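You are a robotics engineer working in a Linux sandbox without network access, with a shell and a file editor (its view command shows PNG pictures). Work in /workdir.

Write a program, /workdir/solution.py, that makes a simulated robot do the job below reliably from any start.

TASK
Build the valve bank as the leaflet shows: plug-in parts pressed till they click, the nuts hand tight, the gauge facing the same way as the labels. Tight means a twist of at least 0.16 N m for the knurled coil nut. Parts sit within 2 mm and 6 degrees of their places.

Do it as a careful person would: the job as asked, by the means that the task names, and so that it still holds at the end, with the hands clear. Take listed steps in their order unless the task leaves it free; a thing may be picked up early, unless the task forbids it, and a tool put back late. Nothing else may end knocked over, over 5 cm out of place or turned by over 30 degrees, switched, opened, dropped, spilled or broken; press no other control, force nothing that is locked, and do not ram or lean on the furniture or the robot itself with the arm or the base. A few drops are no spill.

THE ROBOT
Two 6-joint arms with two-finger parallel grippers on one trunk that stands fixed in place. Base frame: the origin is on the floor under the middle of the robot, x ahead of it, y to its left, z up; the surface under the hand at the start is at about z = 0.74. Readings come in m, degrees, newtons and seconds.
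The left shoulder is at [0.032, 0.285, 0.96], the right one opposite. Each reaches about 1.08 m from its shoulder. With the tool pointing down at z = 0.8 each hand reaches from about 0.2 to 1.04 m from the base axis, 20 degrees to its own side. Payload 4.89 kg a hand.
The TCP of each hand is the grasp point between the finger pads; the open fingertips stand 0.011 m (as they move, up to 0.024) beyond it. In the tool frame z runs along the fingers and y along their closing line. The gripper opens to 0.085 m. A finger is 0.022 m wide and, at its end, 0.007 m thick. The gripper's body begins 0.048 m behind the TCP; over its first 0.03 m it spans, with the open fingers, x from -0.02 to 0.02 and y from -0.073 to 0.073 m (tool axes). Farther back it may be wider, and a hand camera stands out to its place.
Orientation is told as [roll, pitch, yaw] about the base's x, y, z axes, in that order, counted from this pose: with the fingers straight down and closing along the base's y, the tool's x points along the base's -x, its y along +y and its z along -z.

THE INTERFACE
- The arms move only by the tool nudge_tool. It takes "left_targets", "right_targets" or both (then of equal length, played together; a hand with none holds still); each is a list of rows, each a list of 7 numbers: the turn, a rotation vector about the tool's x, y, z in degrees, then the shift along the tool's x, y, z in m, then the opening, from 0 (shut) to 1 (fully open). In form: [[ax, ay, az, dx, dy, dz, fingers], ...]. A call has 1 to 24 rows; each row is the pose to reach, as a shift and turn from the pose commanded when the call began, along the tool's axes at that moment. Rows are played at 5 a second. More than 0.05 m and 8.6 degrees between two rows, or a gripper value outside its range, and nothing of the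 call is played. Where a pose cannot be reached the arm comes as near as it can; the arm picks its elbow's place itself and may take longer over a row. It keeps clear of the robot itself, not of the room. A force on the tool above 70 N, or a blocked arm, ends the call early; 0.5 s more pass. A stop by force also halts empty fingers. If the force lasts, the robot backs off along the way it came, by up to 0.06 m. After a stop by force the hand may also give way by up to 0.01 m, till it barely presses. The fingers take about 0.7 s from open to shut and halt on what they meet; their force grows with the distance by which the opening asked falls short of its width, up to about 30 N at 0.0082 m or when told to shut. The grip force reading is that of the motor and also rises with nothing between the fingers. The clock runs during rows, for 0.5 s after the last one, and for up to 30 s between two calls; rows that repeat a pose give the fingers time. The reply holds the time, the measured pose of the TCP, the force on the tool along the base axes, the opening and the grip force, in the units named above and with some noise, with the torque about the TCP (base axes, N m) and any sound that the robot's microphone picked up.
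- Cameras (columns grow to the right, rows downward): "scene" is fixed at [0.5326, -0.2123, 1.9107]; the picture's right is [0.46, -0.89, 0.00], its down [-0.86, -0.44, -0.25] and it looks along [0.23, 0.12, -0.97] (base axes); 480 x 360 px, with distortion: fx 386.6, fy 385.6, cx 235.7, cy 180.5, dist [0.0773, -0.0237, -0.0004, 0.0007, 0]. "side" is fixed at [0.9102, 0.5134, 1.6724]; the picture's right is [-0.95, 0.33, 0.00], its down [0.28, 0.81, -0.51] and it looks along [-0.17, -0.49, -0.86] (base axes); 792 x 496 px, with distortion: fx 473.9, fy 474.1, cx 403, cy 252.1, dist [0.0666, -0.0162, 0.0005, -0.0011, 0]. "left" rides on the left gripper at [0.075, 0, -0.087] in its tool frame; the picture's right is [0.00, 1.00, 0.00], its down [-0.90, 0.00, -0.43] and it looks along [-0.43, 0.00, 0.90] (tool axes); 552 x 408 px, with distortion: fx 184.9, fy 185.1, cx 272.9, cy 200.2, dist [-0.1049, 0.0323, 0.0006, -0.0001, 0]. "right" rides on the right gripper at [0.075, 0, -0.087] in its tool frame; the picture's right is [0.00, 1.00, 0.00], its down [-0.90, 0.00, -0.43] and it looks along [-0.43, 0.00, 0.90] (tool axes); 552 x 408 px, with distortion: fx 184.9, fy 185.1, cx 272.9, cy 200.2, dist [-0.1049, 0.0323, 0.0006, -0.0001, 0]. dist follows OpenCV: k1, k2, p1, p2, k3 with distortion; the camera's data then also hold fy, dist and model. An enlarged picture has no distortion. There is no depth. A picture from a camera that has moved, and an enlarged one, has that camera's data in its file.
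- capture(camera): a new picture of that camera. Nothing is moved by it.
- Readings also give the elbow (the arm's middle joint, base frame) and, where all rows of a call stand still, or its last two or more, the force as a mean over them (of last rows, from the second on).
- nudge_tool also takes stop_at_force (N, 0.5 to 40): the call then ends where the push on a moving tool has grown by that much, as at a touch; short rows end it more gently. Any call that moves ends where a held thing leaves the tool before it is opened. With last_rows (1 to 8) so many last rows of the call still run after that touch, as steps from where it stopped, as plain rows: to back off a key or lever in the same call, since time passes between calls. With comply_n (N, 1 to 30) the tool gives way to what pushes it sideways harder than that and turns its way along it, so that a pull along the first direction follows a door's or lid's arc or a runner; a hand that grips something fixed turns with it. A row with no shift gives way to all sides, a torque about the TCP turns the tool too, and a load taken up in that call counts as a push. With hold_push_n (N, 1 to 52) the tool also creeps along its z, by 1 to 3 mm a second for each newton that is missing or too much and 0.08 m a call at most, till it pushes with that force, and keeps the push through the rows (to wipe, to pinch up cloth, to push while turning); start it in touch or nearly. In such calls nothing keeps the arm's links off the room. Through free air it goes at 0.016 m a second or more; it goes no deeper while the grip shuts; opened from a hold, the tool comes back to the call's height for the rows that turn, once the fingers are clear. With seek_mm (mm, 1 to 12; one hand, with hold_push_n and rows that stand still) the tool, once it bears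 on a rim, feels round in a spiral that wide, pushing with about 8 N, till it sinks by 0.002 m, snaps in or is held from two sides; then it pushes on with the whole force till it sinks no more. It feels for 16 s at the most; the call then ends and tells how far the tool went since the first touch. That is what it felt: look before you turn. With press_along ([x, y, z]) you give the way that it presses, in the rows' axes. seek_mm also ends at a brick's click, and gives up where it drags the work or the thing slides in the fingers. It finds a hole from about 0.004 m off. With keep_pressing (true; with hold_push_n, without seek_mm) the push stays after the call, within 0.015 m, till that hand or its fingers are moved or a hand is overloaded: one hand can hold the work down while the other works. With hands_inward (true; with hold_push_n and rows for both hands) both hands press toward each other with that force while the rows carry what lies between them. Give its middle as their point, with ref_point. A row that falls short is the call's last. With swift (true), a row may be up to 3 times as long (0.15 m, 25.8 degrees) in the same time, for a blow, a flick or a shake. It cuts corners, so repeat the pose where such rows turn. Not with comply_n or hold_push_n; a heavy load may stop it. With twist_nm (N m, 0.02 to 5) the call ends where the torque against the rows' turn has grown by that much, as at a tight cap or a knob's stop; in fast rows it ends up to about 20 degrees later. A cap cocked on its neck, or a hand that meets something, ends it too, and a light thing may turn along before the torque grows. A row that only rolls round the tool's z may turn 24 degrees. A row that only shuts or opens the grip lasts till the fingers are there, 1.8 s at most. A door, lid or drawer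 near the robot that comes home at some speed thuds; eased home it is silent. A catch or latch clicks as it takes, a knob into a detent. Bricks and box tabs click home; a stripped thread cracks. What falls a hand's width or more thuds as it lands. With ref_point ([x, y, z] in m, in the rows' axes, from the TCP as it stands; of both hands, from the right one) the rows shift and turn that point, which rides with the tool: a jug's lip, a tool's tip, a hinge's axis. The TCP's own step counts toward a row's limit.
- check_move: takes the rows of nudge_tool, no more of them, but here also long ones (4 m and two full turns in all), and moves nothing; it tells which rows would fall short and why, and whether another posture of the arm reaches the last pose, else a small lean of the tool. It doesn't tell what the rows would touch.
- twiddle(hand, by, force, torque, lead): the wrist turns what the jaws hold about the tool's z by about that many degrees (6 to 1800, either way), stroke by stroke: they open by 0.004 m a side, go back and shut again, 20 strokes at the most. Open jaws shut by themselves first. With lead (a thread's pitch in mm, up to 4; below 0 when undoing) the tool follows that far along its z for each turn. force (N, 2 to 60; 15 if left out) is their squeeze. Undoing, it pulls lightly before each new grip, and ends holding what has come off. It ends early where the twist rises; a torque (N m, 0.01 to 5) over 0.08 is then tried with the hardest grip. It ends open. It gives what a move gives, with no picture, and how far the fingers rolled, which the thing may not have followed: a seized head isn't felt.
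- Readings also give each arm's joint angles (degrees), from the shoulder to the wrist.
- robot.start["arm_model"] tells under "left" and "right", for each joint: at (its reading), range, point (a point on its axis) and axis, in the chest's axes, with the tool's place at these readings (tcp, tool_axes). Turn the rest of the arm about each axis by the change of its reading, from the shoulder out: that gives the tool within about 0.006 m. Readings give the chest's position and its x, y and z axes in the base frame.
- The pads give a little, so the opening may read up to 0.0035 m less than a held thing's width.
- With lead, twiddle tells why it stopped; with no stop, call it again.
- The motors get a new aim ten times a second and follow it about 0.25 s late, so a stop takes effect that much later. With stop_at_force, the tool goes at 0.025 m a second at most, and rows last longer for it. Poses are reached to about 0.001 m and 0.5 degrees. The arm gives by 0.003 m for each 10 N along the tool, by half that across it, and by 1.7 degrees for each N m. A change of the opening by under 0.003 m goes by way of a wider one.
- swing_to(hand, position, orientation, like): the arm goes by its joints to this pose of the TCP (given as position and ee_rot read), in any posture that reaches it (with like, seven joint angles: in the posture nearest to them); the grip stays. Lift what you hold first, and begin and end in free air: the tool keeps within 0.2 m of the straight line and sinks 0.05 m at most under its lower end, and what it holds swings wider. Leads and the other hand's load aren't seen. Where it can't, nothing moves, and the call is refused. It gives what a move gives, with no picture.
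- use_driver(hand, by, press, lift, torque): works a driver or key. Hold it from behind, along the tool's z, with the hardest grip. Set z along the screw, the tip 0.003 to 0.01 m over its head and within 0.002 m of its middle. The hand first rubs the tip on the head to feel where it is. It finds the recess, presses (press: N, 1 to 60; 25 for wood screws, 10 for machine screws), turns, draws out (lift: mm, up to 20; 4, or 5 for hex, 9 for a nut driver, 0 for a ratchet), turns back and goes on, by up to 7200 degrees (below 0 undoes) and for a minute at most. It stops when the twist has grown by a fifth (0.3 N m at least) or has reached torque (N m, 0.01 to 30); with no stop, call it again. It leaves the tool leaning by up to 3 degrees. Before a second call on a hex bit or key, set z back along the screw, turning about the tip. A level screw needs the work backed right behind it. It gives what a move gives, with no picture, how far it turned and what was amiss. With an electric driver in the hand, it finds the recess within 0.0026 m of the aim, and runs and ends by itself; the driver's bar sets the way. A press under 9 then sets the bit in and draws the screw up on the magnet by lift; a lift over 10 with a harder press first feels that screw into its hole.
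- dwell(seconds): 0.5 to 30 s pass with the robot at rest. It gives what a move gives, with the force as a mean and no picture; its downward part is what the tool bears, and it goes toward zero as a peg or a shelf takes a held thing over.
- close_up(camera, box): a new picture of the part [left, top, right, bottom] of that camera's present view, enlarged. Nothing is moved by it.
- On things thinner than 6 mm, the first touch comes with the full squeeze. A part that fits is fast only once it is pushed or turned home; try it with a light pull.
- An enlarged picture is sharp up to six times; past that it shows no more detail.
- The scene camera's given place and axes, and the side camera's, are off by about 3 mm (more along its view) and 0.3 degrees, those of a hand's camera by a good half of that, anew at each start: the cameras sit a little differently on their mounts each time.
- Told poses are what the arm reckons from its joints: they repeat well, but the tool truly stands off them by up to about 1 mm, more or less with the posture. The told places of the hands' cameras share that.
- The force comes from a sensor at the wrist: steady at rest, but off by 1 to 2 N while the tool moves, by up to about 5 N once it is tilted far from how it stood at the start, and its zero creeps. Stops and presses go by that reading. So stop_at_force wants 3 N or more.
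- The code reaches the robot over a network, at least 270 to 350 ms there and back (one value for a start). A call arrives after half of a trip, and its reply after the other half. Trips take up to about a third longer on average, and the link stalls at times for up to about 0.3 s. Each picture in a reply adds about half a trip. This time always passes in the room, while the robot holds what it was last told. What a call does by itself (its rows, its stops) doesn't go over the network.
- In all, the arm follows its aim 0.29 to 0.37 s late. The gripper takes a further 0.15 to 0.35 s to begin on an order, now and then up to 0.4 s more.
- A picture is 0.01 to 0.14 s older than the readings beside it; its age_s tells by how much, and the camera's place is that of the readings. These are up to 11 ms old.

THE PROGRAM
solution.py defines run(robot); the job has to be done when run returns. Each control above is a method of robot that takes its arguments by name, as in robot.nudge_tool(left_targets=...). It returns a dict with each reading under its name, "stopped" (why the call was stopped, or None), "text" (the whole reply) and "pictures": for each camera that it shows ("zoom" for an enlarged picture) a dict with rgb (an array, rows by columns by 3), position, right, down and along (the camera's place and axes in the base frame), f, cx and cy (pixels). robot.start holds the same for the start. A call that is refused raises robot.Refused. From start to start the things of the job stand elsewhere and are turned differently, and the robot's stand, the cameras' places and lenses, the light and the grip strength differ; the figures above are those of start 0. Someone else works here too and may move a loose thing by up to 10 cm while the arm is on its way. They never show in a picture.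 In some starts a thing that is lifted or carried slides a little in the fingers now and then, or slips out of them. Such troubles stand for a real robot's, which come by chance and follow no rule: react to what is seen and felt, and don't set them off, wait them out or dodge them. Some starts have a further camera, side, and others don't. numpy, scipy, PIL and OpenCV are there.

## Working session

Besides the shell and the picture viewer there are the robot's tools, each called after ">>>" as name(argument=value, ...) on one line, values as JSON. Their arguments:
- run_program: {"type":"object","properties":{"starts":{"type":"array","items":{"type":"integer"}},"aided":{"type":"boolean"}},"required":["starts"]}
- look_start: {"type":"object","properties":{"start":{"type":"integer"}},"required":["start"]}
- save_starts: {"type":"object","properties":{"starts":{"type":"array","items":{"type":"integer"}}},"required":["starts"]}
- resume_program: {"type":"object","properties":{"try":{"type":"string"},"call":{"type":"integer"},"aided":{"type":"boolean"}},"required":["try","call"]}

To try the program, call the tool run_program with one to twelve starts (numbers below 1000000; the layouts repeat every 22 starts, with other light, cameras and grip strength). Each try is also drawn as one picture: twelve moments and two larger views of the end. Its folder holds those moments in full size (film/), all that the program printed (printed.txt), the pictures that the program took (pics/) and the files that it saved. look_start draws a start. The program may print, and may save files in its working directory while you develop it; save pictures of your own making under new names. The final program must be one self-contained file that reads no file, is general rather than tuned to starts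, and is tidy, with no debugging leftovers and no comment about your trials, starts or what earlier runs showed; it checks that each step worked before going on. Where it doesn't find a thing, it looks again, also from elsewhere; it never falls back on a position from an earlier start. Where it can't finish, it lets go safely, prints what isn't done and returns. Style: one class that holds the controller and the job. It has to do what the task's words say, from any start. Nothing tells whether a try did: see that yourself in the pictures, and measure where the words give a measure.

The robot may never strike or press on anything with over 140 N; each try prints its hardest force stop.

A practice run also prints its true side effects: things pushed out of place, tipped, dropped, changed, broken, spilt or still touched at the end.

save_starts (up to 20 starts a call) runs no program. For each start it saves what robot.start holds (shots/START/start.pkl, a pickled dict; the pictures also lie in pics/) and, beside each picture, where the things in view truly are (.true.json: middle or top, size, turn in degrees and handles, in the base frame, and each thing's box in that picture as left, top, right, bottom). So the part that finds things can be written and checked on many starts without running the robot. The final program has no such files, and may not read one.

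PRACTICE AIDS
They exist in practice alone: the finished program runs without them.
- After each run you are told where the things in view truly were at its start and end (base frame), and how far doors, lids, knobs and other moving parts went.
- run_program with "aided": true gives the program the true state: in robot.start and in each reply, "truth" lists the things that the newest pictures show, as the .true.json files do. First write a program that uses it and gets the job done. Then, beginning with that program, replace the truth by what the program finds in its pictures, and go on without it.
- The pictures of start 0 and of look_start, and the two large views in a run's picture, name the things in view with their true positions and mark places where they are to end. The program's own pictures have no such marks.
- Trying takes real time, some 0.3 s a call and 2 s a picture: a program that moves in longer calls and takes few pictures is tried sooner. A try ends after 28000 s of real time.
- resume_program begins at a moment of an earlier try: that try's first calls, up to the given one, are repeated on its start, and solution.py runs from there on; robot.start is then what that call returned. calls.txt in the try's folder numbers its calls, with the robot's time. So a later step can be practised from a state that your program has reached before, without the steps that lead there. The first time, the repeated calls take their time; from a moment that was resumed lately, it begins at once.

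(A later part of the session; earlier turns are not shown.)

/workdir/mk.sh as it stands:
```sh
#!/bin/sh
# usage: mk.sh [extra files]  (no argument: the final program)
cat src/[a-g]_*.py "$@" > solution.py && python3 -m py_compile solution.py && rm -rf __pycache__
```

>>> run_program(starts=[111,112,113,114,115,116,117,118,119,120,121,122])

```text
start 111: the program ran to its end; ended at 1703 s after 780 calls; force stops 0; side effects: none; picture: runs/030_start111/film.png
truly, at the start (base frame, m): valve gasket middle [0.75, -0.037, 0.758], turned -102.0 degrees; valve gasket middle [0.738, -0.092, 0.758], turned -102.0 degrees; valve gasket middle [0.726, -0.146, 0.758], turned -102.0 degrees; valve gasket middle [0.714, -0.201, 0.758], turned -102.0 degrees; solenoid coil middle [0.794, 0.399, 0.755], turned -48.0 degrees; solenoid coil middle [0.725, 0.421, 0.755], turned -12.0 degrees; solenoid coil middle [0.723, 0.034, 0.755], turned 99.0 degrees; plug-in valve middle [1.004, 0.068, 0.773], turned 166.0 degrees; plug-in valve middle [0.917, 0.185, 0.773], turned 4.0 degrees; plug-in valve middle [0.768, 0.295, 0.773], turned 46.0 degrees; knurled coil nut middle [0.844, 0.228, 0.746], turned -12.0 degrees; knurled coil nut middle [1.068, 0.272, 0.746], turned -8.0 degrees; knurled coil nut middle [0.867, 0.323, 0.746], turned 5.0 degrees; blanking block middle [0.738, -0.373, 0.748], turned -139.0 degrees; manifold gauge middle [0.709, -0.291, 0.751], turned 150.0 degrees; supply coupling middle [1.048, -0.348, 0.758], turned 135.0 degrees
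truly, at the end (base frame, m): valve gasket middle [0.899, -0.208, 0.77], turned -90.0 degrees; valve gasket middle [0.899, -0.149, 0.77], turned -90.0 degrees; valve gasket middle [0.899, -0.091, 0.769], turned -91.0 degrees; valve gasket middle [0.9, -0.034, 0.769], turned -91.0 degrees; solenoid coil middle [0.899, -0.091, 0.812], turned -69.0 degrees; solenoid coil middle [0.899, -0.149, 0.812], turned 24.0 degrees; solenoid coil middle [0.899, -0.034, 0.812], turned 54.0 degrees; plug-in valve middle [0.899, -0.033, 0.804], turned 89.0 degrees; plug-in valve middle [0.899, -0.091, 0.804], turned 89.0 degrees; plug-in valve middle [0.899, -0.15, 0.804], turned 90.0 degrees; knurled coil nut middle [0.899, -0.091, 0.833], turned 8.0 degrees; knurled coil nut middle [0.899, -0.15, 0.833], turned -1.0 degrees; knurled coil nut middle [0.899, -0.033, 0.833], turned -1.0 degrees; blanking block middle [0.899, -0.207, 0.779], turned -90.0 degrees; manifold gauge middle [0.921, 0.026, 0.789], turned -90.0 degrees; supply coupling middle [0.875, 0.026, 0.776], turned 147.0 degrees
Step 11, coil: the coil isn't where it was
The valve bank is built.

start 112: the program ran to its end; ended at 1574 s after 739 calls; force stops 0; side effects: none; picture: runs/030_start112/film.png
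truly, at the start (base frame, m): valve gasket middle [0.701, 0.01, 0.758], turned -77.0 degrees; valve gasket middle [0.714, -0.044, 0.758], turned -77.0 degrees; valve gasket middle [0.727, -0.099, 0.758], turned -77.0 degrees; valve gasket middle [0.739, -0.153, 0.758], turned -77.0 degrees; solenoid coil middle [0.837, 0.369, 0.755], turned 16.0 degrees; solenoid coil middle [0.793, 0.161, 0.755], turned 95.0 degrees; solenoid coil middle [0.729, 0.237, 0.755], turned 37.0 degrees; plug-in valve middle [0.817, 0.009, 0.773], turned 12.0 degrees; plug-in valve middle [1.003, 0.09, 0.773], turned 52.0 degrees; plug-in valve middle [0.894, 0.28, 0.773], turned -172.0 degrees; knurled coil nut middle [0.789, 0.26, 0.746], turned -44.0 degrees; knurled coil nut middle [0.696, 0.322, 0.746], turned -176.0 degrees; knurled coil nut middle [0.956, 0.218, 0.746], turned -110.0 degrees; blanking block middle [0.734, -0.235, 0.748], turned -26.0 degrees; manifold gauge middle [0.689, -0.416, 0.751], turned 180.0 degrees; supply coupling middle [0.762, -0.465, 0.758], turned 174.0 degrees
truly, at the end (base frame, m): valve gasket middle [0.899, -0.207, 0.77], turned -90.0 degrees; valve gasket middle [0.899, -0.149, 0.77], turned -90.0 degrees; valve gasket middle [0.899, -0.091, 0.77], turned -90.0 degrees; valve gasket middle [0.899, -0.033, 0.769], turned -90.0 degrees; solenoid coil middle [0.899, -0.149, 0.812], turned 47.0 degrees; solenoid coil middle [0.899, -0.091, 0.812], turned 81.0 degrees; solenoid coil middle [0.899, -0.033, 0.812], turned -7.0 degrees; plug-in valve middle [0.899, -0.033, 0.804], turned -91.0 degrees; plug-in valve middle [0.899, -0.091, 0.805], turned 90.0 degrees; plug-in valve middle [0.899, -0.149, 0.804], turned -90.0 degrees; knurled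 coil nut middle [0.899, -0.092, 0.833], turned -64.0 degrees; knurled coil nut middle [0.899, -0.033, 0.833], turned 178.0 degrees; knurled coil nut middle [0.899, -0.149, 0.833], turned -102.0 degrees; blanking block middle [0.899, -0.207, 0.779], turned 90.0 degrees; manifold gauge middle [0.92, 0.026, 0.789], turned -90.0 degrees; supply coupling middle [0.875, 0.026, 0.775], turned 152.0 degrees
Step 10, coil: the coil isn't where it was
The valve bank is built.

start 113: the program ran to its end; ended at 1647 s after 772 calls; force stops 0; side effects: none; picture: runs/030_start113/film.png
truly, at the start (base frame, m): valve gasket middle [0.751, -0.046, 0.758], turned -82.0 degrees; valve gasket middle [0.759, -0.101, 0.758], turned -82.0 degrees; valve gasket middle [0.766, -0.157, 0.758], turned -82.0 degrees; valve gasket middle [0.774, -0.212, 0.758], turned -82.0 degrees; solenoid coil middle [0.788, 0.225, 0.755], turned -2.0 degrees; solenoid coil middle [0.902, 0.269, 0.755], turned -74.0 degrees; solenoid coil middle [0.817, 0.106, 0.755], turned 101.0 degrees; plug-in valve middle [1.021, -0.107, 0.773], turned 168.0 degrees; plug-in valve middle [0.676, 0.327, 0.773], turned -4.0 degrees; plug-in valve middle [1.003, 0.139, 0.773], turned -92.0 degrees; knurled coil nut middle [0.98, 0.34, 0.746], turned 178.0 degrees; knurled coil nut middle [0.699, 0.105, 0.746], turned -45.0 degrees; knurled coil nut middle [0.673, 0.033, 0.746], turned 13.0 degrees; blanking block middle [0.746, -0.429, 0.748], turned -92.0 degrees; manifold gauge middle [0.714, -0.406, 0.757], turned -139.0 degrees; supply coupling middle [0.783, -0.485, 0.758], turned 47.0 degrees
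truly, at the end (base frame, m): valve gasket middle [0.9, -0.208, 0.77], turned -90.0 degrees; valve gasket middle [0.9, -0.149, 0.77], turned -90.0 degrees; valve gasket middle [0.9, -0.091, 0.769], turned -91.0 degrees; valve gasket middle [0.9, -0.033, 0.769], turned -91.0 degrees; solenoid coil middle [0.9, -0.091, 0.812], turned 22.0 degrees; solenoid coil middle [0.9, -0.15, 0.812], turned -43.0 degrees; solenoid coil middle [0.9, -0.034, 0.812], turned 60.0 degrees; plug-in valve middle [0.9, -0.033, 0.804], turned 89.0 degrees; plug-in valve middle [0.9, -0.091, 0.804], turned -91.0 degrees; plug-in valve middle [0.9, -0.15, 0.804], turned -90.0 degrees; knurled coil nut middle [0.899, -0.15, 0.833], turned -172.0 degrees; knurled coil nut middle [0.9, -0.033, 0.833], turned -38.0 degrees; knurled coil nut middle [0.9, -0.091, 0.833], turned -27.0 degrees; blanking block middle [0.899, -0.207, 0.779], turned 90.0 degrees; manifold gauge middle [0.921, 0.026, 0.789], turned -90.0 degrees; supply coupling middle [0.876, 0.026, 0.776], turned 90.0 degrees
Step 11, coil: the coil isn't where it was
The valve bank is built.

start 114: the program ran to its end; ended at 1426 s after 665 calls; force stops 0; side effects: none; picture: runs/030_start114/film.png
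truly, at the start (base frame, m): valve gasket middle [0.713, -0.106, 0.758], turned -88.0 degrees; valve gasket middle [0.715, -0.162, 0.758], turned -88.0 degrees; valve gasket middle [0.718, -0.218, 0.758], turned -88.0 degrees; valve gasket middle [0.72, -0.274, 0.758], turned -88.0 degrees; solenoid coil middle [0.983, 0.319, 0.755], turned -127.0 degrees; solenoid coil middle [0.845, 0.154, 0.755], turned 24.0 degrees; solenoid coil middle [0.982, -0.126, 0.755], turned -5.0 degrees; plug-in valve middle [0.657, 0.041, 0.773], turned -102.0 degrees; plug-in valve middle [0.645, 0.247, 0.773], turned -41.0 degrees; plug-in valve middle [0.92, 0.075, 0.773], turned 21.0 degrees; knurled coil nut middle [0.711, 0.295, 0.746], turned 106.0 degrees; knurled coil nut middle [0.839, 0.102, 0.746], turned 96.0 degrees; knurled coil nut middle [0.644, -0.029, 0.746], turned -37.0 degrees; blanking block middle [0.717, -0.396, 0.748], turned -147.0 degrees; manifold gauge middle [0.825, -0.408, 0.751], turned 80.0 degrees; supply coupling middle [0.648, -0.191, 0.758], turned -158.0 degrees
truly, at the end (base frame, m): valve gasket middle [0.85, -0.257, 0.77], turned -90.0 degrees; valve gasket middle [0.85, -0.199, 0.77], turned -90.0 degrees; valve gasket middle [0.85, -0.141, 0.77], turned -90.0 degrees; valve gasket middle [0.85, -0.083, 0.77], turned -91.0 degrees; solenoid coil middle [0.849, -0.083, 0.812], turned -158.0 degrees; solenoid coil middle [0.85, -0.141, 0.812], turned 55.0 degrees; solenoid coil middle [0.85, -0.199, 0.812], turned -6.0 degrees; plug-in valve middle [0.85, -0.083, 0.804], turned -90.0 degrees; plug-in valve middle [0.85, -0.141, 0.804], turned -90.0 degrees; plug-in valve middle [0.85, -0.199, 0.804], turned 90.0 degrees; knurled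 coil nut middle [0.85, -0.199, 0.833], turned 27.0 degrees; knurled coil nut middle [0.85, -0.141, 0.833], turned 45.0 degrees; knurled coil nut middle [0.85, -0.083, 0.833], turned -48.0 degrees; blanking block middle [0.85, -0.257, 0.779], turned -90.0 degrees; manifold gauge middle [0.871, -0.024, 0.789], turned -90.0 degrees; supply coupling middle [0.826, -0.024, 0.776], turned 148.0 degrees
Step 12, nut: the nut isn't where it was
The valve bank is built.

start 115: the program ran to its end; ended at 2326 s after 1017 calls; force stops 0; side effects: none; picture: runs/030_start115/film.png
truly, at the start (base frame, m): valve gasket middle [0.708, 0.017, 0.758], turned -89.0 degrees; valve gasket middle [0.709, -0.039, 0.758], turned -89.0 degrees; valve gasket middle [0.71, -0.095, 0.758], turned -89.0 degrees; valve gasket middle [0.712, -0.151, 0.758], turned -89.0 degrees; solenoid coil middle [0.963, 0.125, 0.755], turned 32.0 degrees; solenoid coil middle [0.633, 0.368, 0.755], turned -40.0 degrees; solenoid coil middle [0.628, 0.059, 0.755], turned 80.0 degrees; plug-in valve middle [0.714, 0.365, 0.773], turned -60.0 degrees; plug-in valve middle [0.902, 0.402, 0.773], turned -26.0 degrees; plug-in valve middle [0.835, 0.245, 0.773], turned 161.0 degrees; knurled coil nut middle [0.731, 0.122, 0.746], turned -30.0 degrees; knurled coil nut middle [0.785, 0.17, 0.746], turned -67.0 degrees; knurled coil nut middle [0.942, 0.186, 0.746], turned -161.0 degrees; blanking block middle [0.693, -0.44, 0.748], turned -16.0 degrees; manifold gauge middle [0.955, -0.255, 0.751], turned 131.0 degrees; supply coupling middle [0.768, -0.209, 0.758], turned -46.0 degrees
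truly, at the end (base frame, m): valve gasket middle [0.849, -0.207, 0.77], turned -90.0 degrees; valve gasket middle [0.849, -0.149, 0.77], turned -90.0 degrees; valve gasket middle [0.849, -0.091, 0.769], turned -90.0 degrees; valve gasket middle [0.85, -0.033, 0.769], turned -90.0 degrees; solenoid coil middle [0.849, -0.149, 0.812], turned -2.0 degrees; solenoid coil middle [0.849, -0.091, 0.812], turned -59.0 degrees; solenoid coil middle [0.849, -0.033, 0.812], turned 34.0 degrees; plug-in valve middle [0.849, -0.034, 0.804], turned -91.0 degrees; plug-in valve middle [0.849, -0.091, 0.804], turned -91.0 degrees; plug-in valve middle [0.849, -0.15, 0.804], turned 89.0 degrees; knurled coil nut middle [0.85, -0.034, 0.833], turned -21.0 degrees; knurled coil nut middle [0.849, -0.091, 0.833], turned -132.0 degrees; knurled coil nut middle [0.849, -0.15, 0.833], turned -67.0 degrees; blanking block middle [0.849, -0.207, 0.779], turned 90.0 degrees; manifold gauge middle [0.871, 0.026, 0.789], turned -90.0 degrees; supply coupling middle [0.826, 0.026, 0.776], turned -91.0 degrees
Step 10, coil: the coil has slipped out of the fingers
Step 10, coil: the coil isn't where it was
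Step 14, nut: the nut has slipped out of the fingers
Step 14, nut: the nut has slipped out of the fingers
The valve bank is built.

start 116: the program ran to its end; ended at 1582 s after 780 calls; force stops 0; side effects: none; picture: runs/030_start116/film.png
truly, at the start (base frame, m): valve gasket middle [0.735, -0.072, 0.758], turned -93.0 degrees; valve gasket middle [0.733, -0.128, 0.758], turned -93.0 degrees; valve gasket middle [0.73, -0.184, 0.758], turned -93.0 degrees; valve gasket middle [0.728, -0.24, 0.758], turned -93.0 degrees; solenoid coil middle [0.824, 0.396, 0.755], turned 150.0 degrees; solenoid coil middle [0.687, 0.025, 0.755], turned -139.0 degrees; solenoid coil middle [0.657, -0.147, 0.755], turned 75.0 degrees; plug-in valve middle [0.803, 0.115, 0.773], turned 159.0 degrees; plug-in valve middle [1.018, 0.115, 0.773], turned -114.0 degrees; plug-in valve middle [0.715, 0.286, 0.773], turned -158.0 degrees; knurled coil nut middle [0.807, 0.192, 0.746], turned -25.0 degrees; knurled coil nut middle [0.776, 0.257, 0.746], turned 68.0 degrees; knurled coil nut middle [0.914, 0.319, 0.746], turned -77.0 degrees; blanking block middle [1.012, -0.192, 0.748], turned -120.0 degrees; manifold gauge middle [1.109, -0.487, 0.751], turned -26.0 degrees; supply coupling middle [1.048, -0.452, 0.758], turned -155.0 degrees
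truly, at the end (base frame, m): valve gasket middle [0.9, -0.207, 0.77], turned -90.0 degrees; valve gasket middle [0.899, -0.149, 0.77], turned -90.0 degrees; valve gasket middle [0.9, -0.091, 0.769], turned -91.0 degrees; valve gasket middle [0.9, -0.033, 0.769], turned -90.0 degrees; solenoid coil middle [0.9, -0.149, 0.812], turned -179.0 degrees; solenoid coil middle [0.9, -0.034, 0.812], turned 173.0 degrees; solenoid coil middle [0.9, -0.092, 0.812], turned 87.0 degrees; plug-in valve middle [0.9, -0.033, 0.804], turned 89.0 degrees; plug-in valve middle [0.9, -0.091, 0.804], turned -91.0 degrees; plug-in valve middle [0.9, -0.149, 0.804], turned -91.0 degrees; knurled coil nut middle [0.9, -0.033, 0.833], turned -32.0 degrees; knurled coil nut middle [0.9, -0.091, 0.833], turned 42.0 degrees; knurled coil nut middle [0.9, -0.149, 0.833], turned -76.0 degrees; blanking block middle [0.9, -0.207, 0.779], turned -90.0 degrees; manifold gauge middle [0.921, 0.026, 0.789], turned -91.0 degrees; supply coupling middle [0.876, 0.026, 0.775], turned -151.0 degrees
The valve bank is built.

start 117: the program ran to its end; ended at 1845 s after 781 calls; force stops 0; side effects: none; picture: runs/030_start117/film.png
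truly, at the start (base frame, m): valve gasket middle [0.657, -0.024, 0.758], turned -93.0 degrees; valve gasket middle [0.654, -0.08, 0.758], turned -93.0 degrees; valve gasket middle [0.652, -0.136, 0.758], turned -93.0 degrees; valve gasket middle [0.649, -0.192, 0.758], turned -93.0 degrees; solenoid coil middle [0.658, 0.039, 0.755], turned 179.0 degrees; solenoid coil middle [0.847, 0.236, 0.755], turned 43.0 degrees; solenoid coil middle [0.767, 0.017, 0.755], turned 171.0 degrees; plug-in valve middle [0.899, 0.133, 0.773], turned 129.0 degrees; plug-in valve middle [0.772, 0.34, 0.773], turned 102.0 degrees; plug-in valve middle [0.652, 0.212, 0.773], turned 165.0 degrees; knurled coil nut middle [0.724, 0.159, 0.746], turned 174.0 degrees; knurled coil nut middle [0.652, 0.124, 0.746], turned -74.0 degrees; knurled coil nut middle [0.732, -0.258, 0.746], turned -164.0 degrees; blanking block middle [0.742, -0.56, 0.748], turned -73.0 degrees; manifold gauge middle [0.7, -0.373, 0.751], turned 127.0 degrees; supply coupling middle [0.927, -0.217, 0.758], turned 35.0 degrees
truly, at the end (base frame, m): valve gasket middle [0.85, -0.257, 0.77], turned -90.0 degrees; valve gasket middle [0.849, -0.199, 0.77], turned -90.0 degrees; valve gasket middle [0.849, -0.141, 0.769], turned 89.0 degrees; valve gasket middle [0.85, -0.083, 0.769], turned -90.0 degrees; solenoid coil middle [0.849, -0.084, 0.812], turned 128.0 degrees; solenoid coil middle [0.849, -0.199, 0.812], turned 31.0 degrees; solenoid coil middle [0.849, -0.141, 0.812], turned -173.0 degrees; plug-in valve middle [0.85, -0.083, 0.804], turned 90.0 degrees; plug-in valve middle [0.849, -0.141, 0.804], turned 89.0 degrees; plug-in valve middle [0.849, -0.199, 0.804], turned 90.0 degrees; knurled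 coil nut middle [0.849, -0.199, 0.833], turned 83.0 degrees; knurled coil nut middle [0.85, -0.083, 0.833], turned -103.0 degrees; knurled coil nut middle [0.849, -0.141, 0.833], turned -167.0 degrees; blanking block middle [0.849, -0.257, 0.779], turned 90.0 degrees; manifold gauge middle [0.871, -0.024, 0.789], turned -91.0 degrees; supply coupling middle [0.826, -0.024, 0.775], turned 30.0 degrees
Step 2, gasket: the gasket has slipped out of the fingers
Step 13, nut: the nut isn't where it was
The valve bank is built.

start 118: the program ran to its end; ended at 1566 s after 704 calls; force stops 0; side effects: none; picture: runs/030_start118/film.png
truly, at the start (base frame, m): valve gasket middle [0.667, -0.008, 0.758], turned -91.0 degrees; valve gasket middle [0.666, -0.064, 0.758], turned -91.0 degrees; valve gasket middle [0.665, -0.12, 0.758], turned -91.0 degrees; valve gasket middle [0.664, -0.176, 0.758], turned -91.0 degrees; solenoid coil middle [0.729, 0.064, 0.755], turned 166.0 degrees; solenoid coil middle [0.669, 0.262, 0.755], turned 154.0 degrees; solenoid coil middle [0.747, 0.135, 0.755], turned -14.0 degrees; plug-in valve middle [0.639, 0.134, 0.773], turned 90.0 degrees; plug-in valve middle [1.047, 0.144, 0.773], turned -174.0 degrees; plug-in valve middle [0.827, 0.288, 0.773], turned 32.0 degrees; knurled coil nut middle [0.905, 0.256, 0.746], turned 5.0 degrees; knurled coil nut middle [0.904, 0.2, 0.746], turned 147.0 degrees; knurled coil nut middle [0.876, 0.102, 0.746], turned -48.0 degrees; blanking block middle [0.665, -0.44, 0.748], turned 175.0 degrees; manifold gauge middle [0.727, -0.316, 0.751], turned 74.0 degrees; supply coupling middle [0.731, -0.411, 0.758], turned 99.0 degrees
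truly, at the end (base frame, m): valve gasket middle [0.849, -0.207, 0.77], turned -90.0 degrees; valve gasket middle [0.85, -0.149, 0.769], turned -90.0 degrees; valve gasket middle [0.85, -0.091, 0.77], turned -90.0 degrees; valve gasket middle [0.85, -0.033, 0.769], turned -90.0 degrees; solenoid coil middle [0.849, -0.149, 0.812], turned 168.0 degrees; solenoid coil middle [0.85, -0.033, 0.812], turned 107.0 degrees; solenoid coil middle [0.85, -0.091, 0.812], turned -1.0 degrees; plug-in valve middle [0.85, -0.033, 0.804], turned 90.0 degrees; plug-in valve middle [0.85, -0.091, 0.804], turned 89.0 degrees; plug-in valve middle [0.85, -0.149, 0.804], turned 89.0 degrees; knurled coil nut middle [0.85, -0.149, 0.833], turned -6.0 degrees; knurled coil nut middle [0.85, -0.033, 0.833], turned 137.0 degrees; knurled coil nut middle [0.85, -0.091, 0.833], turned -101.0 degrees; blanking block middle [0.85, -0.207, 0.779], turned -91.0 degrees; manifold gauge middle [0.871, 0.026, 0.789], turned -90.0 degrees; supply coupling middle [0.826, 0.026, 0.776], turned 90.0 degrees
Step 7, green valve: the green valve has slipped out of the fingers
Step 12, nut: the nut isn't where it was
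The valve bank is built.

start 119: the program ran to its end; ended at 1578 s after 741 calls; force stops 0; side effects: none; picture: runs/030_start119/film.png
truly, at the start (base frame, m): valve gasket middle [0.706, -0.066, 0.758], turned -94.0 degrees; valve gasket middle [0.702, -0.121, 0.758], turned -94.0 degrees; valve gasket middle [0.698, -0.177, 0.758], turned -94.0 degrees; valve gasket middle [0.694, -0.233, 0.758], turned -94.0 degrees; solenoid coil middle [0.885, 0.283, 0.755], turned 39.0 degrees; solenoid coil middle [0.771, 0.363, 0.755], turned -89.0 degrees; solenoid coil middle [0.977, 0.332, 0.755], turned -162.0 degrees; plug-in valve middle [0.968, -0.065, 0.773], turned -103.0 degrees; plug-in valve middle [0.674, 0.042, 0.773], turned -80.0 degrees; plug-in valve middle [0.711, 0.112, 0.773], turned 64.0 degrees; knurled coil nut middle [0.894, 0.17, 0.746], turned -26.0 degrees; knurled coil nut middle [0.631, 0.205, 0.746], turned 74.0 degrees; knurled coil nut middle [0.949, 0.027, 0.746], turned -62.0 degrees; blanking block middle [0.619, -0.262, 0.748], turned -1.0 degrees; manifold gauge middle [0.961, -0.312, 0.751], turned 177.0 degrees; supply coupling middle [0.707, -0.294, 0.758], turned -48.0 degrees
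truly, at the end (base frame, m): valve gasket middle [0.85, -0.208, 0.77], turned -90.0 degrees; valve gasket middle [0.85, -0.15, 0.77], turned -90.0 degrees; valve gasket middle [0.85, -0.091, 0.77], turned -90.0 degrees; valve gasket middle [0.85, -0.033, 0.769], turned -90.0 degrees; solenoid coil middle [0.85, -0.033, 0.812], turned 24.0 degrees; solenoid coil middle [0.849, -0.149, 0.812], turned -125.0 degrees; solenoid coil middle [0.849, -0.091, 0.812], turned 168.0 degrees; plug-in valve middle [0.85, -0.033, 0.804], turned -90.0 degrees; plug-in valve middle [0.85, -0.091, 0.804], turned -90.0 degrees; plug-in valve middle [0.849, -0.149, 0.804], turned 90.0 degrees; knurled coil nut middle [0.849, -0.091, 0.833], turned -31.0 degrees; knurled coil nut middle [0.85, -0.033, 0.833], turned 133.0 degrees; knurled coil nut middle [0.849, -0.149, 0.833], turned -67.0 degrees; blanking block middle [0.849, -0.207, 0.779], turned 90.0 degrees; manifold gauge middle [0.871, 0.026, 0.789], turned -89.0 degrees; supply coupling middle [0.826, 0.026, 0.776], turned 26.0 degrees
Step 11, coil: the coil isn't where it was
Step 12, nut: the nut has slipped out of the fingers
Step 16, silencer: the silencer has slipped out of the fingers
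The valve bank is built.

start 120: the program ran to its end; ended at 1527 s after 692 calls; force stops 0; side effects: none; picture: runs/030_start120/film.png
truly, at the start (base frame, m): valve gasket middle [0.676, -0.21, 0.758], turned -86.0 degrees; valve gasket middle [0.68, -0.266, 0.758], turned -86.0 degrees; valve gasket middle [0.683, -0.321, 0.758], turned -86.0 degrees; valve gasket middle [0.687, -0.377, 0.758], turned -86.0 degrees; solenoid coil middle [0.767, 0.152, 0.755], turned 21.0 degrees; solenoid coil middle [0.674, 0.041, 0.755], turned -2.0 degrees; solenoid coil middle [0.704, -0.1, 0.755], turned 53.0 degrees; plug-in valve middle [0.96, 0.14, 0.773], turned -9.0 degrees; plug-in valve middle [0.989, 0.012, 0.773], turned 50.0 degrees; plug-in valve middle [0.829, 0.047, 0.773], turned 140.0 degrees; knurled coil nut middle [0.76, 0.211, 0.746], turned -96.0 degrees; knurled coil nut middle [0.637, 0.091, 0.746], turned -146.0 degrees; knurled coil nut middle [0.631, -0.013, 0.746], turned -26.0 degrees; blanking block middle [0.681, -0.527, 0.748], turned -1.0 degrees; manifold gauge middle [0.944, -0.36, 0.751], turned -128.0 degrees; supply coupling middle [0.959, -0.444, 0.758], turned -124.0 degrees
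truly, at the end (base frame, m): valve gasket middle [0.849, -0.191, 0.769], turned -90.0 degrees; valve gasket middle [0.849, -0.133, 0.769], turned -90.0 degrees; valve gasket middle [0.849, -0.249, 0.769], turned -91.0 degrees; valve gasket middle [0.85, -0.306, 0.77], turned -90.0 degrees; solenoid coil middle [0.85, -0.249, 0.812], turned 17.0 degrees; solenoid coil middle [0.85, -0.191, 0.812], turned 10.0 degrees; solenoid coil middle [0.85, -0.132, 0.812], turned 95.0 degrees; plug-in valve middle [0.85, -0.133, 0.804], turned -90.0 degrees; plug-in valve middle [0.85, -0.191, 0.804], turned 89.0 degrees; plug-in valve middle [0.85, -0.249, 0.804], turned 89.0 degrees; knurled coil nut middle [0.85, -0.249, 0.833], turned -164.0 degrees; knurled coil nut middle [0.85, -0.133, 0.833], turned 172.0 degrees; knurled coil nut middle [0.85, -0.191, 0.833], turned -109.0 degrees; blanking block middle [0.85, -0.307, 0.779], turned -90.0 degrees; manifold gauge middle [0.871, -0.074, 0.789], turned -90.0 degrees; supply coupling middle [0.826, -0.074, 0.775], turned -151.0 degrees
Step 18, gauge: the gauge has slipped out of the fingers
Step 18, gauge: the gauge has slipped out of the fingers
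The valve bank is built.

start 121: the program ran to its end; ended at 1700 s after 769 calls; force stops 0; side effects: none; picture: runs/030_start121/film.png
truly, at the start (base frame, m): valve gasket middle [0.757, -0.117, 0.758], turned -112.0 degrees; valve gasket middle [0.736, -0.169, 0.758], turned -112.0 degrees; valve gasket middle [0.716, -0.221, 0.758], turned -112.0 degrees; valve gasket middle [0.695, -0.273, 0.758], turned -112.0 degrees; solenoid coil middle [0.909, 0.205, 0.755], turned -53.0 degrees; solenoid coil middle [0.661, 0.24, 0.755], turned -45.0 degrees; solenoid coil middle [0.719, 0.157, 0.755], turned -137.0 degrees; plug-in valve middle [0.75, 0.26, 0.773], turned 177.0 degrees; plug-in valve middle [0.781, 0.157, 0.773], turned 11.0 degrees; plug-in valve middle [0.755, 0.356, 0.773], turned -37.0 degrees; knurled coil nut middle [0.868, 0.282, 0.746], turned -40.0 degrees; knurled coil nut middle [0.98, 0.314, 0.746], turned 5.0 degrees; knurled coil nut middle [1.008, 0.244, 0.746], turned -76.0 degrees; blanking block middle [0.842, -0.641, 0.748], turned -15.0 degrees; manifold gauge middle [0.746, -0.403, 0.751], turned 88.0 degrees; supply coupling middle [0.683, -0.449, 0.758], turned 99.0 degrees
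truly, at the end (base frame, m): valve gasket middle [0.899, -0.207, 0.77], turned -90.0 degrees; valve gasket middle [0.9, -0.149, 0.77], turned -90.0 degrees; valve gasket middle [0.899, -0.091, 0.77], turned -90.0 degrees; valve gasket middle [0.899, -0.033, 0.769], turned -91.0 degrees; solenoid coil middle [0.899, -0.149, 0.812], turned -27.0 degrees; solenoid coil middle [0.9, -0.033, 0.812], turned -93.0 degrees; solenoid coil middle [0.899, -0.091, 0.812], turned -124.0 degrees; plug-in valve middle [0.899, -0.033, 0.804], turned 89.0 degrees; plug-in valve middle [0.899, -0.091, 0.804], turned -91.0 degrees; plug-in valve middle [0.899, -0.149, 0.804], turned -90.0 degrees; knurled coil nut middle [0.899, -0.091, 0.833], turned -15.0 degrees; knurled coil nut middle [0.899, -0.149, 0.833], turned -18.0 degrees; knurled coil nut middle [0.899, -0.033, 0.833], turned -88.0 degrees; blanking block middle [0.899, -0.207, 0.779], turned 90.0 degrees; manifold gauge middle [0.92, 0.026, 0.789], turned -91.0 degrees; supply coupling middle [0.875, 0.026, 0.776], turned 89.0 degrees
Step 14, nut: the nut has slipped out of the fingers
The valve bank is built.

start 122: the program ran to its end; ended at 1769 s after 790 calls; force stops 0; side effects: none; picture: runs/030_start122/film.png
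truly, at the start (base frame, m): valve gasket middle [0.711, -0.101, 0.758], turned -92.0 degrees; valve gasket middle [0.709, -0.157, 0.758], turned -92.0 degrees; valve gasket middle [0.707, -0.213, 0.758], turned -92.0 degrees; valve gasket middle [0.706, -0.269, 0.758], turned -92.0 degrees; solenoid coil middle [0.647, 0.291, 0.755], turned -109.0 degrees; solenoid coil middle [0.953, -0.106, 0.755], turned 69.0 degrees; solenoid coil middle [0.67, 0.01, 0.755], turned -5.0 degrees; plug-in valve middle [0.989, 0.029, 0.773], turned 79.0 degrees; plug-in valve middle [0.767, 0.328, 0.773], turned 141.0 degrees; plug-in valve middle [1.055, 0.179, 0.773], turned -78.0 degrees; knurled coil nut middle [0.746, -0.04, 0.746], turned -83.0 degrees; knurled coil nut middle [0.63, -0.266, 0.746], turned 143.0 degrees; knurled coil nut middle [0.701, 0.097, 0.746], turned 164.0 degrees; blanking block middle [0.66, -0.539, 0.748], turned -1.0 degrees; manifold gauge middle [0.775, -0.64, 0.751], turned 77.0 degrees; supply coupling middle [0.743, -0.332, 0.758], turned -150.0 degrees
truly, at the end (base frame, m): valve gasket middle [0.849, -0.257, 0.77], turned -90.0 degrees; valve gasket middle [0.849, -0.199, 0.77], turned -89.0 degrees; valve gasket middle [0.849, -0.141, 0.769], turned -90.0 degrees; valve gasket middle [0.849, -0.083, 0.769], turned -90.0 degrees; solenoid coil middle [0.849, -0.141, 0.812], turned -92.0 degrees; solenoid coil middle [0.849, -0.199, 0.812], turned 55.0 degrees; solenoid coil middle [0.849, -0.083, 0.812], turned -52.0 degrees; plug-in valve middle [0.849, -0.083, 0.804], turned 90.0 degrees; plug-in valve middle [0.849, -0.141, 0.804], turned 90.0 degrees; plug-in valve middle [0.849, -0.199, 0.804], turned -90.0 degrees; knurled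 coil nut middle [0.849, -0.141, 0.833], turned -146.0 degrees; knurled coil nut middle [0.849, -0.199, 0.833], turned 77.0 degrees; knurled coil nut middle [0.849, -0.083, 0.833], turned 129.0 degrees; blanking block middle [0.849, -0.257, 0.779], turned 90.0 degrees; manifold gauge middle [0.775, -0.64, 0.751], turned 77.0 degrees; supply coupling middle [0.753, -0.254, 0.758], turned -161.0 degrees
Step 17, coupling: the coupling has slipped out of the fingers
Stopped: no coupling is to be seen
Not done: coupling, gauge
```

View /workdir/runs/030_start122/film.png

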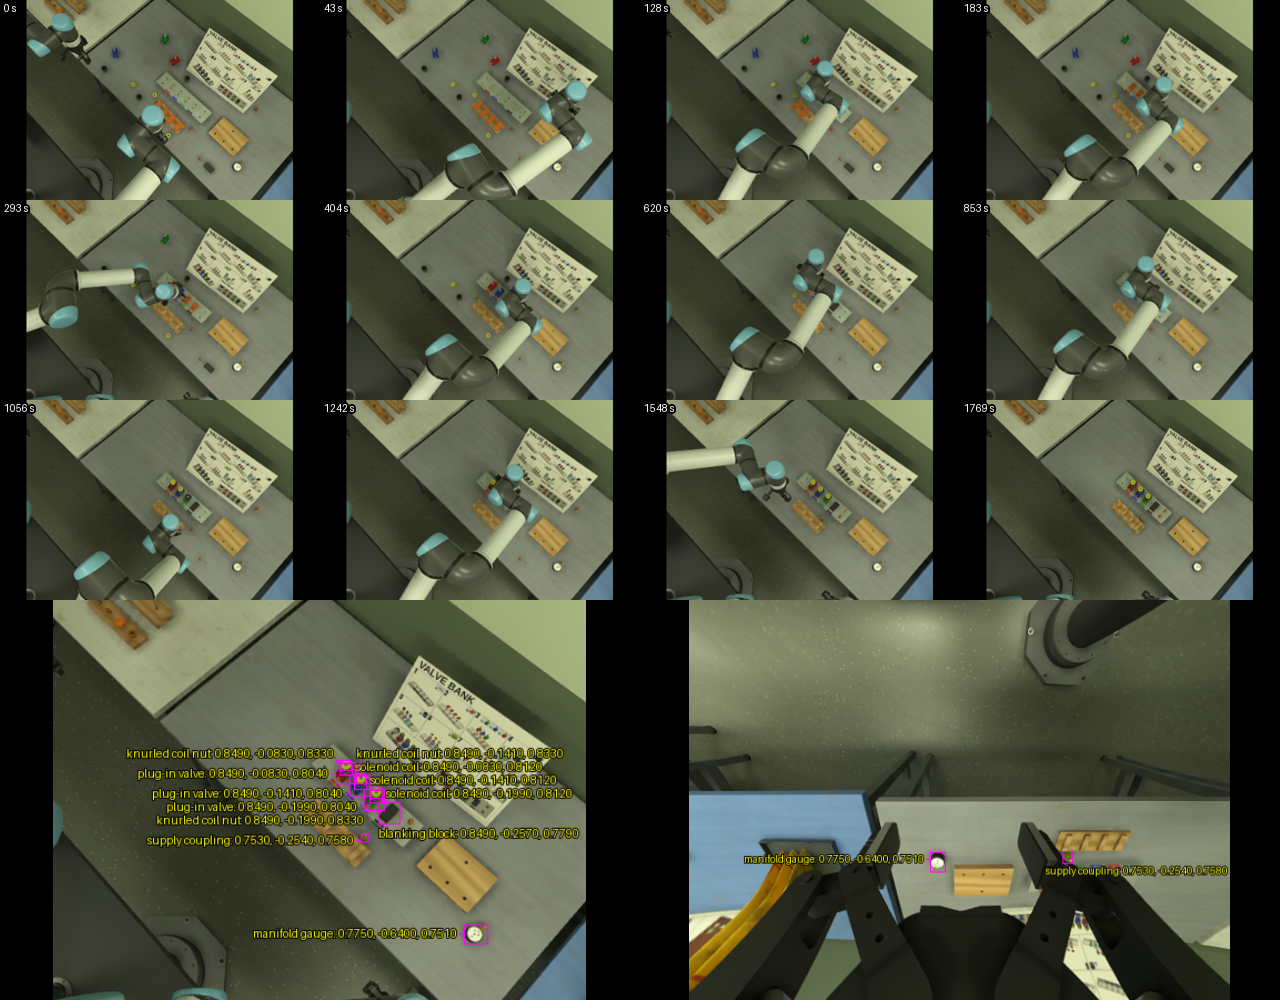

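```bash
cd /workdir; ls runs/030_start122 runs/030_start122/film; tail -100 runs/030_start122/calls.txt | cut -c1-200; ls runs/030_start122/pics | tail -90 | tr '\n' ' '; cat hooks.py; cat res.py
```

```text
runs/030_start122:
calls.txt
film
film.png
pics
printed.txt
solution.py

runs/030_start122/film:
00_0s.png
01_43s.png
02_128s.png
03_183s.png
04_293s.png
05_404s.png
06_620s.png
07_853s.png
08_1056s.png
09_1242s.png
10_1548s.png
11_1769s.png
691 1534.0 s nudge_tool
692 1534.3 s close_up
693 1537.6 s nudge_tool
694 1538.0 s close_up
695 1540.8 s nudge_tool
696 1541.2 s close_up
697 1544.4 s nudge_tool
698 1544.8 s close_up
699 1548.3 s nudge_tool
700 1548.6 s close_up
701 1551.7 s nudge_tool
702 1552.0 s close_up
703 1555.1 s nudge_tool
704 1555.5 s close_up
705 1561.5 s nudge_tool
706 1562.9 s nudge_tool
707 1564.0 s nudge_tool
708 1569.4 s nudge_tool
709 1569.7 s close_up
710 1572.6 s nudge_tool
711 1573.0 s close_up
712 1576.3 s nudge_tool
713 1576.7 s close_up
714 1580.1 s nudge_tool
715 1580.5 s close_up
716 1583.7 s nudge_tool
717 1584.8 s nudge_tool
718 1585.2 s close_up
719 1588.1 s nudge_tool
720 1588.5 s close_up
721 1591.8 s nudge_tool
722 1592.1 s close_up
723 1595.2 s nudge_tool
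724 1595.5 s close_up
725 1598.8 s nudge_tool
726 1599.1 s close_up
727 1618.7 s nudge_tool
728 1623.8 s nudge_tool
729 1624.1 s close_up
730 1627.3 s nudge_tool
731 1627.6 s close_up
732 1631.1 s nudge_tool
733 1631.5 s close_up
734 1634.7 s nudge_tool
735 1635.1 s close_up
736 1639.2 s nudge_tool
737 1643.0 s nudge_tool
738 1643.3 s close_up
739 1646.8 s nudge_tool
740 1647.2 s close_up
741 1650.2 s nudge_tool
742 1650.6 s close_up
743 1654.0 s nudge_tool
744 1654.3 s close_up
745 1657.6 s nudge_tool
746 1657.9 s close_up
747 1661.0 s nudge_tool
748 1661.3 s close_up
749 1674.4 s nudge_tool
750 1678.0 s nudge_tool
751 1678.3 s close_up
752 1681.6 s nudge_tool
753 1682.0 s close_up
754 1684.8 s nudge_tool
755 1685.1 s close_up
756 1688.4 s nudge_tool
757 1688.7 s close_up
758 1691.6 s nudge_tool
759 1691.9 s close_up
760 1695.2 s nudge_tool
761 1695.5 s close_up
762 1699.0 s nudge_tool
763 1699.3 s close_up
764 1702.4 s nudge_tool
765 1702.7 s close_up
766 1705.8 s nudge_tool
767 1706.2 s close_up
768 1712.3 s nudge_tool
769 1713.7 s nudge_tool
770 1714.8 s nudge_tool
771 1720.3 s nudge_tool
772 1721.5 s nudge_tool
773 1721.8 s close_up
774 1724.7 s nudge_tool
775 1725.0 s close_up
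776 1728.3 s nudge_tool
777 1728.6 s close_up
778 1732.1 s nudge_tool
779 1732.4 s close_up
780 1735.7 s nudge_tool
781 1736.1 s close_up
782 1739.0 s nudge_tool
783 1739.3 s close_up
784 1742.6 s nudge_tool
785 1742.9 s close_up
786 1745.8 s nudge_tool
787 1746.2 s close_up
788 1749.5 s nudge_tool
789 1749.9 s close_up
790 1768.9 s nudge_tool
748_zoom.json 748_zoom.png 750_zoom.json 750_zoom.png 752_zoom.json 752_zoom.png 754_zoom.json 754_zoom.png 756_zoom.json 756_zoom.png 759_zoom.json 759_zoom.png 761_zoom.json 761_zoom.png 763_zoom.json 763_zoom.png 768_zoom.json 768_zoom.png 770_zoom.json 770_zoom.png 772_zoom.json 772_zoom.png 774_zoom.json 774_zoom.png 777_zoom.json 777_zoom.png 779_zoom.json 779_zoom.png 781_zoom.json 781_zoom.png 783_zoom.json 783_zoom.png 785_zoom.json 785_zoom.png 788_zoom.json 788_zoom.png 790_zoom.json 790_zoom.png 793_zoom.json 793_zoom.png 795_zoom.json 795_zoom.png 798_zoom.json 798_zoom.png 800_zoom.json 800_zoom.png 802_zoom.json 802_zoom.png 804_zoom.json 804_zoom.png 806_zoom.json 806_zoom.png 808_zoom.json 808_zoom.png 811_zoom.json 811_zoom.png 813_zoom.json 813_zoom.png 815_zoom.json 815_zoom.png 817_zoom.json 817_zoom.png 819_zoom.json 819_zoom.png 821_zoom.json 821_zoom.png 823_zoom.json 823_zoom.png 825_zoom.json 825_zoom.png 827_zoom.json 827_zoom.png 834_zoom.json 834_zoom.png 836_zoom.json 836_zoom.png 838_zoom.json 838_zoom.png 840_zoom.json 840_zoom.png 842_zoom.json 842_zoom.png 844_zoom.json 844_zoom.png 846_zoom.json 846_zoom.png 848_zoom.json 848_zoom.png 850_zoom.json 850_zoom.png 
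# ======== development hooks
import pickle,time,traceback,sys,os
np.set_printoptions(precision=1,suppress=True,linewidth=200)
NAMES={id(v):k for k,v in SHAPES.items()}; NAMES.update({id(MANIFOLD):'manifold',id(RACK):'rack',id(HOLDER):'holder',id(LEAFLET):'leaflet'}); FITLOG=open('fits.pkl','wb')
LOG=open('log.txt','w'); DEV=Record(n=0,calls=0,last=None,chaos=0,drops=Counter(),t0=time.time())
def log(*a): print(*a,file=LOG,flush=True)
def draw(view,form,pose,s=1.5,im=None):
    if im is None: im=cv2.resize(view.rgb[:,:,::-1],None,fx=s,fy=s,interpolation=cv2.INTER_CUBIC)
    for u in model_edges(view,form,pose)[1]: cv2.circle(im,(int(round(((u[0]+.5)*s-.5)*16)),int(round(((u[1]+.5)*s-.5)*16))),10,(0,255,255),-1,cv2.LINE_AA,4)
    return im
def hook(name):
    def deco(f):
        old=getattr(Assembler,name); setattr(Assembler,name,lambda s,*a,**k:f(old,s,*a,**k)); return f
    return deco
def callers(n):
    f=sys._getframe(2); who=[]
    while f and len(who)<n:
        if f.f_code.co_name[0] not in '_<' and f.f_code.co_name not in('play','nudge','best_of'): who.append(f.f_code.co_name)
        f=f.f_back
    return who
def dump(s,name,**more):
    state={k:v for k,v in vars(s).items() if k not in('robot','lenses','fixtures','reading')}
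    state['reading']={k:v for k,v in s.reading.items() if k!='pictures'}
    state['fixtures']=[(NAMES[id(f)],p) for f,p in s.fixtures]
    state['lenses']={h:{k:(v if k!='rgb' else np.zeros(v.shape[:2]+(0,))) for k,v in L.items()} for h,L in s.lenses.items()}
    pickle.dump({**state,**more},open('%s%04d.pkl'%(name,DEV.calls),'wb'))
@hook('nudge')
def _(old,s,rows,**k):
    old(s,rows,**k); DEV.calls+=1; r=s.reading; h=s.hand
    log('  #%d %.0fs'%(DEV.calls,r['time']),'<'.join(callers(3)),h[0],np.array(r[h+'_position'])*1000,np.array(r[h+'_ee_rot']),'F',np.array(r[h+'_wrist_force']),'Tz',r[h+'_ft_torque'][2],'gap %.1f'%(r[h+'_finger_gap']*1000),r[h+'_gripper_force'],r.get('heard') or '',(r['stopped'] or '')[:110])
@hook('look')
def _(old,s,*a):
    v=old(s,*a); DEV.calls+=1; v.n=DEV.calls; v.gap=s.sense('finger_gap'); return v
_fit=fit
def fit(views,form,pose,spread,axes=np.eye(4),reaches=(10,6,4,3,2,2)):
    T,q=_fit(views,form,pose,spread,axes,reaches)
    if len(views)==1 and not hasattr(views[0],'paint') and hasattr(views[0],'n'):
        v=views[0]; name=NAMES.get(id(form),'pads'); key=(v.n,name)
        if DEV.last is None or DEV.last[0]!=key:
            pickle.dump(dict(n=v.n,name=name,pose=v.pose,tool=v.tool,focal=v.focal,centre=v.centre,gap=v.gap,hand=v.hand,who=callers(5),
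                blockers=[(NAMES.get(id(f),'gripper'),p) for f,p in v.blockers],start=pose,spread=spread,axes=axes,reaches=reaches,got=T,share=q),FITLOG); FITLOG.flush()
        if DEV.last is None or DEV.last[0]!=key or q>DEV.last[1]:
            DEV.last=(key,q)
            if name not in('manifold','pads') or q<0.7: cv2.imwrite('o%04d_%s.jpg'%(v.n,name.replace(' ','')),draw(v,form,T))
            log('    fit#%d'%v.n,name,'%.2f'%q,T[:3,3]*1000,'d',(carry(T,form.middle)-carry(pose,form.middle))*1000,rotation_between(pose,T))
    return T,q
@hook('take')
def _(old,s,m):
    dump(s,'state')
    a,b=m.source@m.grip.pose,m.target.pose@m.grip.pose
    log('TAKE after #%d'%DEV.calls,m.part.kind+'T'*m.part.tumbled,m.hand,m.source[:3,3]*1000,'->',m.target.pose[:3,3]*1000,'seat' if m.target.seat else 'stop','tilt %.0f>%.0f w%.0f gc%.1f'%(angle_of(-a[2,2]),angle_of(-b[2,2]),m.grip.width*1000,m.grip.cost),'slack',m.taking*1000,m.leaving*1000,'cost %.2f'%m.cost,m.moves)
    return old(s,m)
@hook('make_room')
def _(old,s,p,g):
    dump(s,'state'); log('ROOM #%d'%DEV.calls,p.kind); return old(s,p,g)
@hook('drag')
def _(old,s,p):
    log('DRAG #%d'%DEV.calls,brief(s,p)); n=len(s.drags)
    try: return old(s,p)
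    finally: log('DRAGGED',[(w*1000).round() for _,w in s.drags[n:]])
@hook('height_in_seat')
def _(old,s,*a):
    r=old(s,*a); log('HEIGHT',STEPS[a[0]][0],round(r*1000,1),'due',s.clicks_due); return r
@hook('follow_slip')
def _(old,s,*k):
    a=s.load.pose; r=old(s,*k); b=s.load.pose; m=SHAPES[s.load.kind].middle
    if a is not b: log('SLIP',k,s.load.kind,(carry(b,m)-carry(a,m))*1000,rotation_between(a,b))
    return r
@hook('twist_about')
def _(old,s,p):
    r=old(s,p); log('    twist %.3f'%r); return r
@hook('held_fast')
def _(old,s):
    r=old(s); log('FAST',r); return r
def brief(s,p):
    L=inverse(s.manifold)@p.pose; m=SHAPES[p.kind].middle
    return '%s%s %s up%s m%.2f'%(p.kind,'T'*p.tumbled,(carry(L,m)*1000).round().astype(int).tolist(),L[:3,2].round(2).tolist(),p.merit)
@hook('search')
def _(old,s,views):
    dump(s,'search',views=[dict(n=v.n,pose=v.pose,tool=v.tool,focal=v.focal,centre=v.centre,gap=v.gap,hand=v.hand) for v in views])
    before=list(s.loose); t=time.time(); old(s,views)
    new=[p for p in s.loose if all(q.kind!=p.kind or length((q.pose-p.pose)[:3,3])>0.003 for q in before)]
    log('SEARCH #%d'%DEV.calls,len(views),'views %.0fs'%(time.time()-t),'new:',[brief(s,p) for p in new],'low:',[brief(s,p) for p in s.loose if p.merit<0.55 and all(p is not q for q in new)],'missing',s.missing())
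    if len(views)<8:
        ims=[]
        for v in views[:5]:
            im=draw(v,SHAPES['nut'],shift(z=-9),1)
            for p in new: draw(v,SHAPES[p.kind],p.pose,1,im)
            ims.append(im)
        if ims: cv2.imwrite('r%04d.jpg'%DEV.calls,np.hstack(ims))
@hook('withdraw')
def _(old,s):
    log('WITHDRAW'); return old(s)
@hook('complete')
def _(old,s,step):
    log('STEP %d'%(step+1),STEPS[step][0],'#%d real %.0fs'%(DEV.calls,time.time()-DEV.t0)); return old(s,step)
_print=print
def print(*a,**k):
    _print(*a,**k)
    if not k: _print('TROUBLE #%d'%DEV.calls,*a,file=LOG,flush=True)
"""res.py RUN CALL [steps] [name]: builds a solution.py that goes on from a logged state"""
import sys,base64,subprocess
run,n=sys.argv[1],int(sys.argv[2]); steps=int(sys.argv[3]) if len(sys.argv)>3 else 1; name=sys.argv[4] if len(sys.argv)>4 else 'state'
blob=base64.b64encode(open(f'/workdir/runs/{run}/{name}{n:04d}.pkl','rb').read()).decode()
open('/tmp/resume.py','w').write(f"""
import base64
def run(robot):
    d=pickle.loads(base64.b64decode({blob!r})); s=Assembler.__new__(Assembler); s.drags=[]; d.pop('views',0); vars(s).update(d)
    for p in s.loose: p.one_way=getattr(p,'one_way',False)
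    F={{'manifold':MANIFOLD,'rack':RACK,'holder':HOLDER,'leaflet':LEAFLET}}; s.fixtures=[(F[k],p) for k,p in d['fixtures']]
    s.robot=robot; DEV.calls={n}
    try:
        for step in range(s.fitted,min(s.fitted+{steps},18)): s.complete(step)
    except LookupError as e: print('Stopped',e)
    s.withdraw(); s.travel(PARKED[s.hand])
""")
subprocess.run(['./mk.sh','hooks.py','/tmp/resume.py'],check=True)
```

```bash
cd /workdir; sed -n 660,692p runs/030_start122/calls.txt | tr '\n' ';'; echo; ls runs/030_start122/pics/*.png | sed 's/.*\///' | tail -75 | head -30 | tr '\n' ' '; cat runs/030_start122/pics/748_zoom.json; ls *.py
```

```text
660 1447.5 s close_up;661 1450.8 s nudge_tool;662 1451.1 s close_up;663 1468.7 s nudge_tool;664 1470.7 s nudge_tool;665 1475.7 s nudge_tool;666 1476.1 s close_up;667 1479.2 s nudge_tool;668 1479.5 s close_up;669 1483.0 s nudge_tool;670 1483.3 s close_up;671 1486.7 s nudge_tool;672 1487.0 s close_up;673 1491.2 s nudge_tool;674 1494.9 s nudge_tool;675 1495.2 s close_up;676 1498.7 s nudge_tool;677 1499.0 s close_up;678 1502.1 s nudge_tool;679 1502.4 s close_up;680 1505.9 s nudge_tool;681 1506.2 s close_up;682 1509.5 s nudge_tool;683 1509.8 s close_up;684 1512.9 s nudge_tool;685 1513.2 s close_up;686 1523.4 s nudge_tool;687 1527.0 s nudge_tool;688 1527.3 s close_up;689 1530.6 s nudge_tool;690 1531.0 s close_up;691 1534.0 s nudge_tool;692 1534.3 s close_up;
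668_zoom.png 671_zoom.png 674_zoom.png 678_zoom.png 680_zoom.png 683_zoom.png 684_zoom.png 693_zoom.png 694_zoom.png 696_zoom.png 698_zoom.png 700_zoom.png 702_zoom.png 709_zoom.png 711_zoom.png 713_zoom.png 715_zoom.png 717_zoom.png 719_zoom.png 724_zoom.png 726_zoom.png 728_zoom.png 730_zoom.png 733_zoom.png 735_zoom.png 737_zoom.png 739_zoom.png 741_zoom.png 743_zoom.png 746_zoom.png {"position": [0.7917, 0.4202, 1.0353], "right": [0.0001, 1.0, 0.0024], "down": [0.9031, -0.0011, 0.4296], "along": [0.4296, 0.0021, -0.9031], "f": 343.2, "cx": 277.7, "cy": 317.9, "age_s": 0.033}a1.py
a2.py
a3.py
a4.py
a5.py
b2.py
b3.py
b6.py
b8.py
base.py
body.py
bundle.py
chaos.py
dev.py
dev_old.py
e1.py
e2.py
e3.py
e4.py
e5.py
e6.py
exp.py
grid.py
hooks.py
lib.py
mont.py
nutexp.py
om.py
res.py
rp.py
s1.py
s2.py
s3.py
s4.py
s5.py
solution.py
sv.py
t1.py
t10.py
t11.py
t12.py
t13.py
t14.py
t15.py
t16.py
t17.py
t2.py
t3.py
t4.py
t5.py
t6.py
t7.py
t8.py
t9.py
util.py
```

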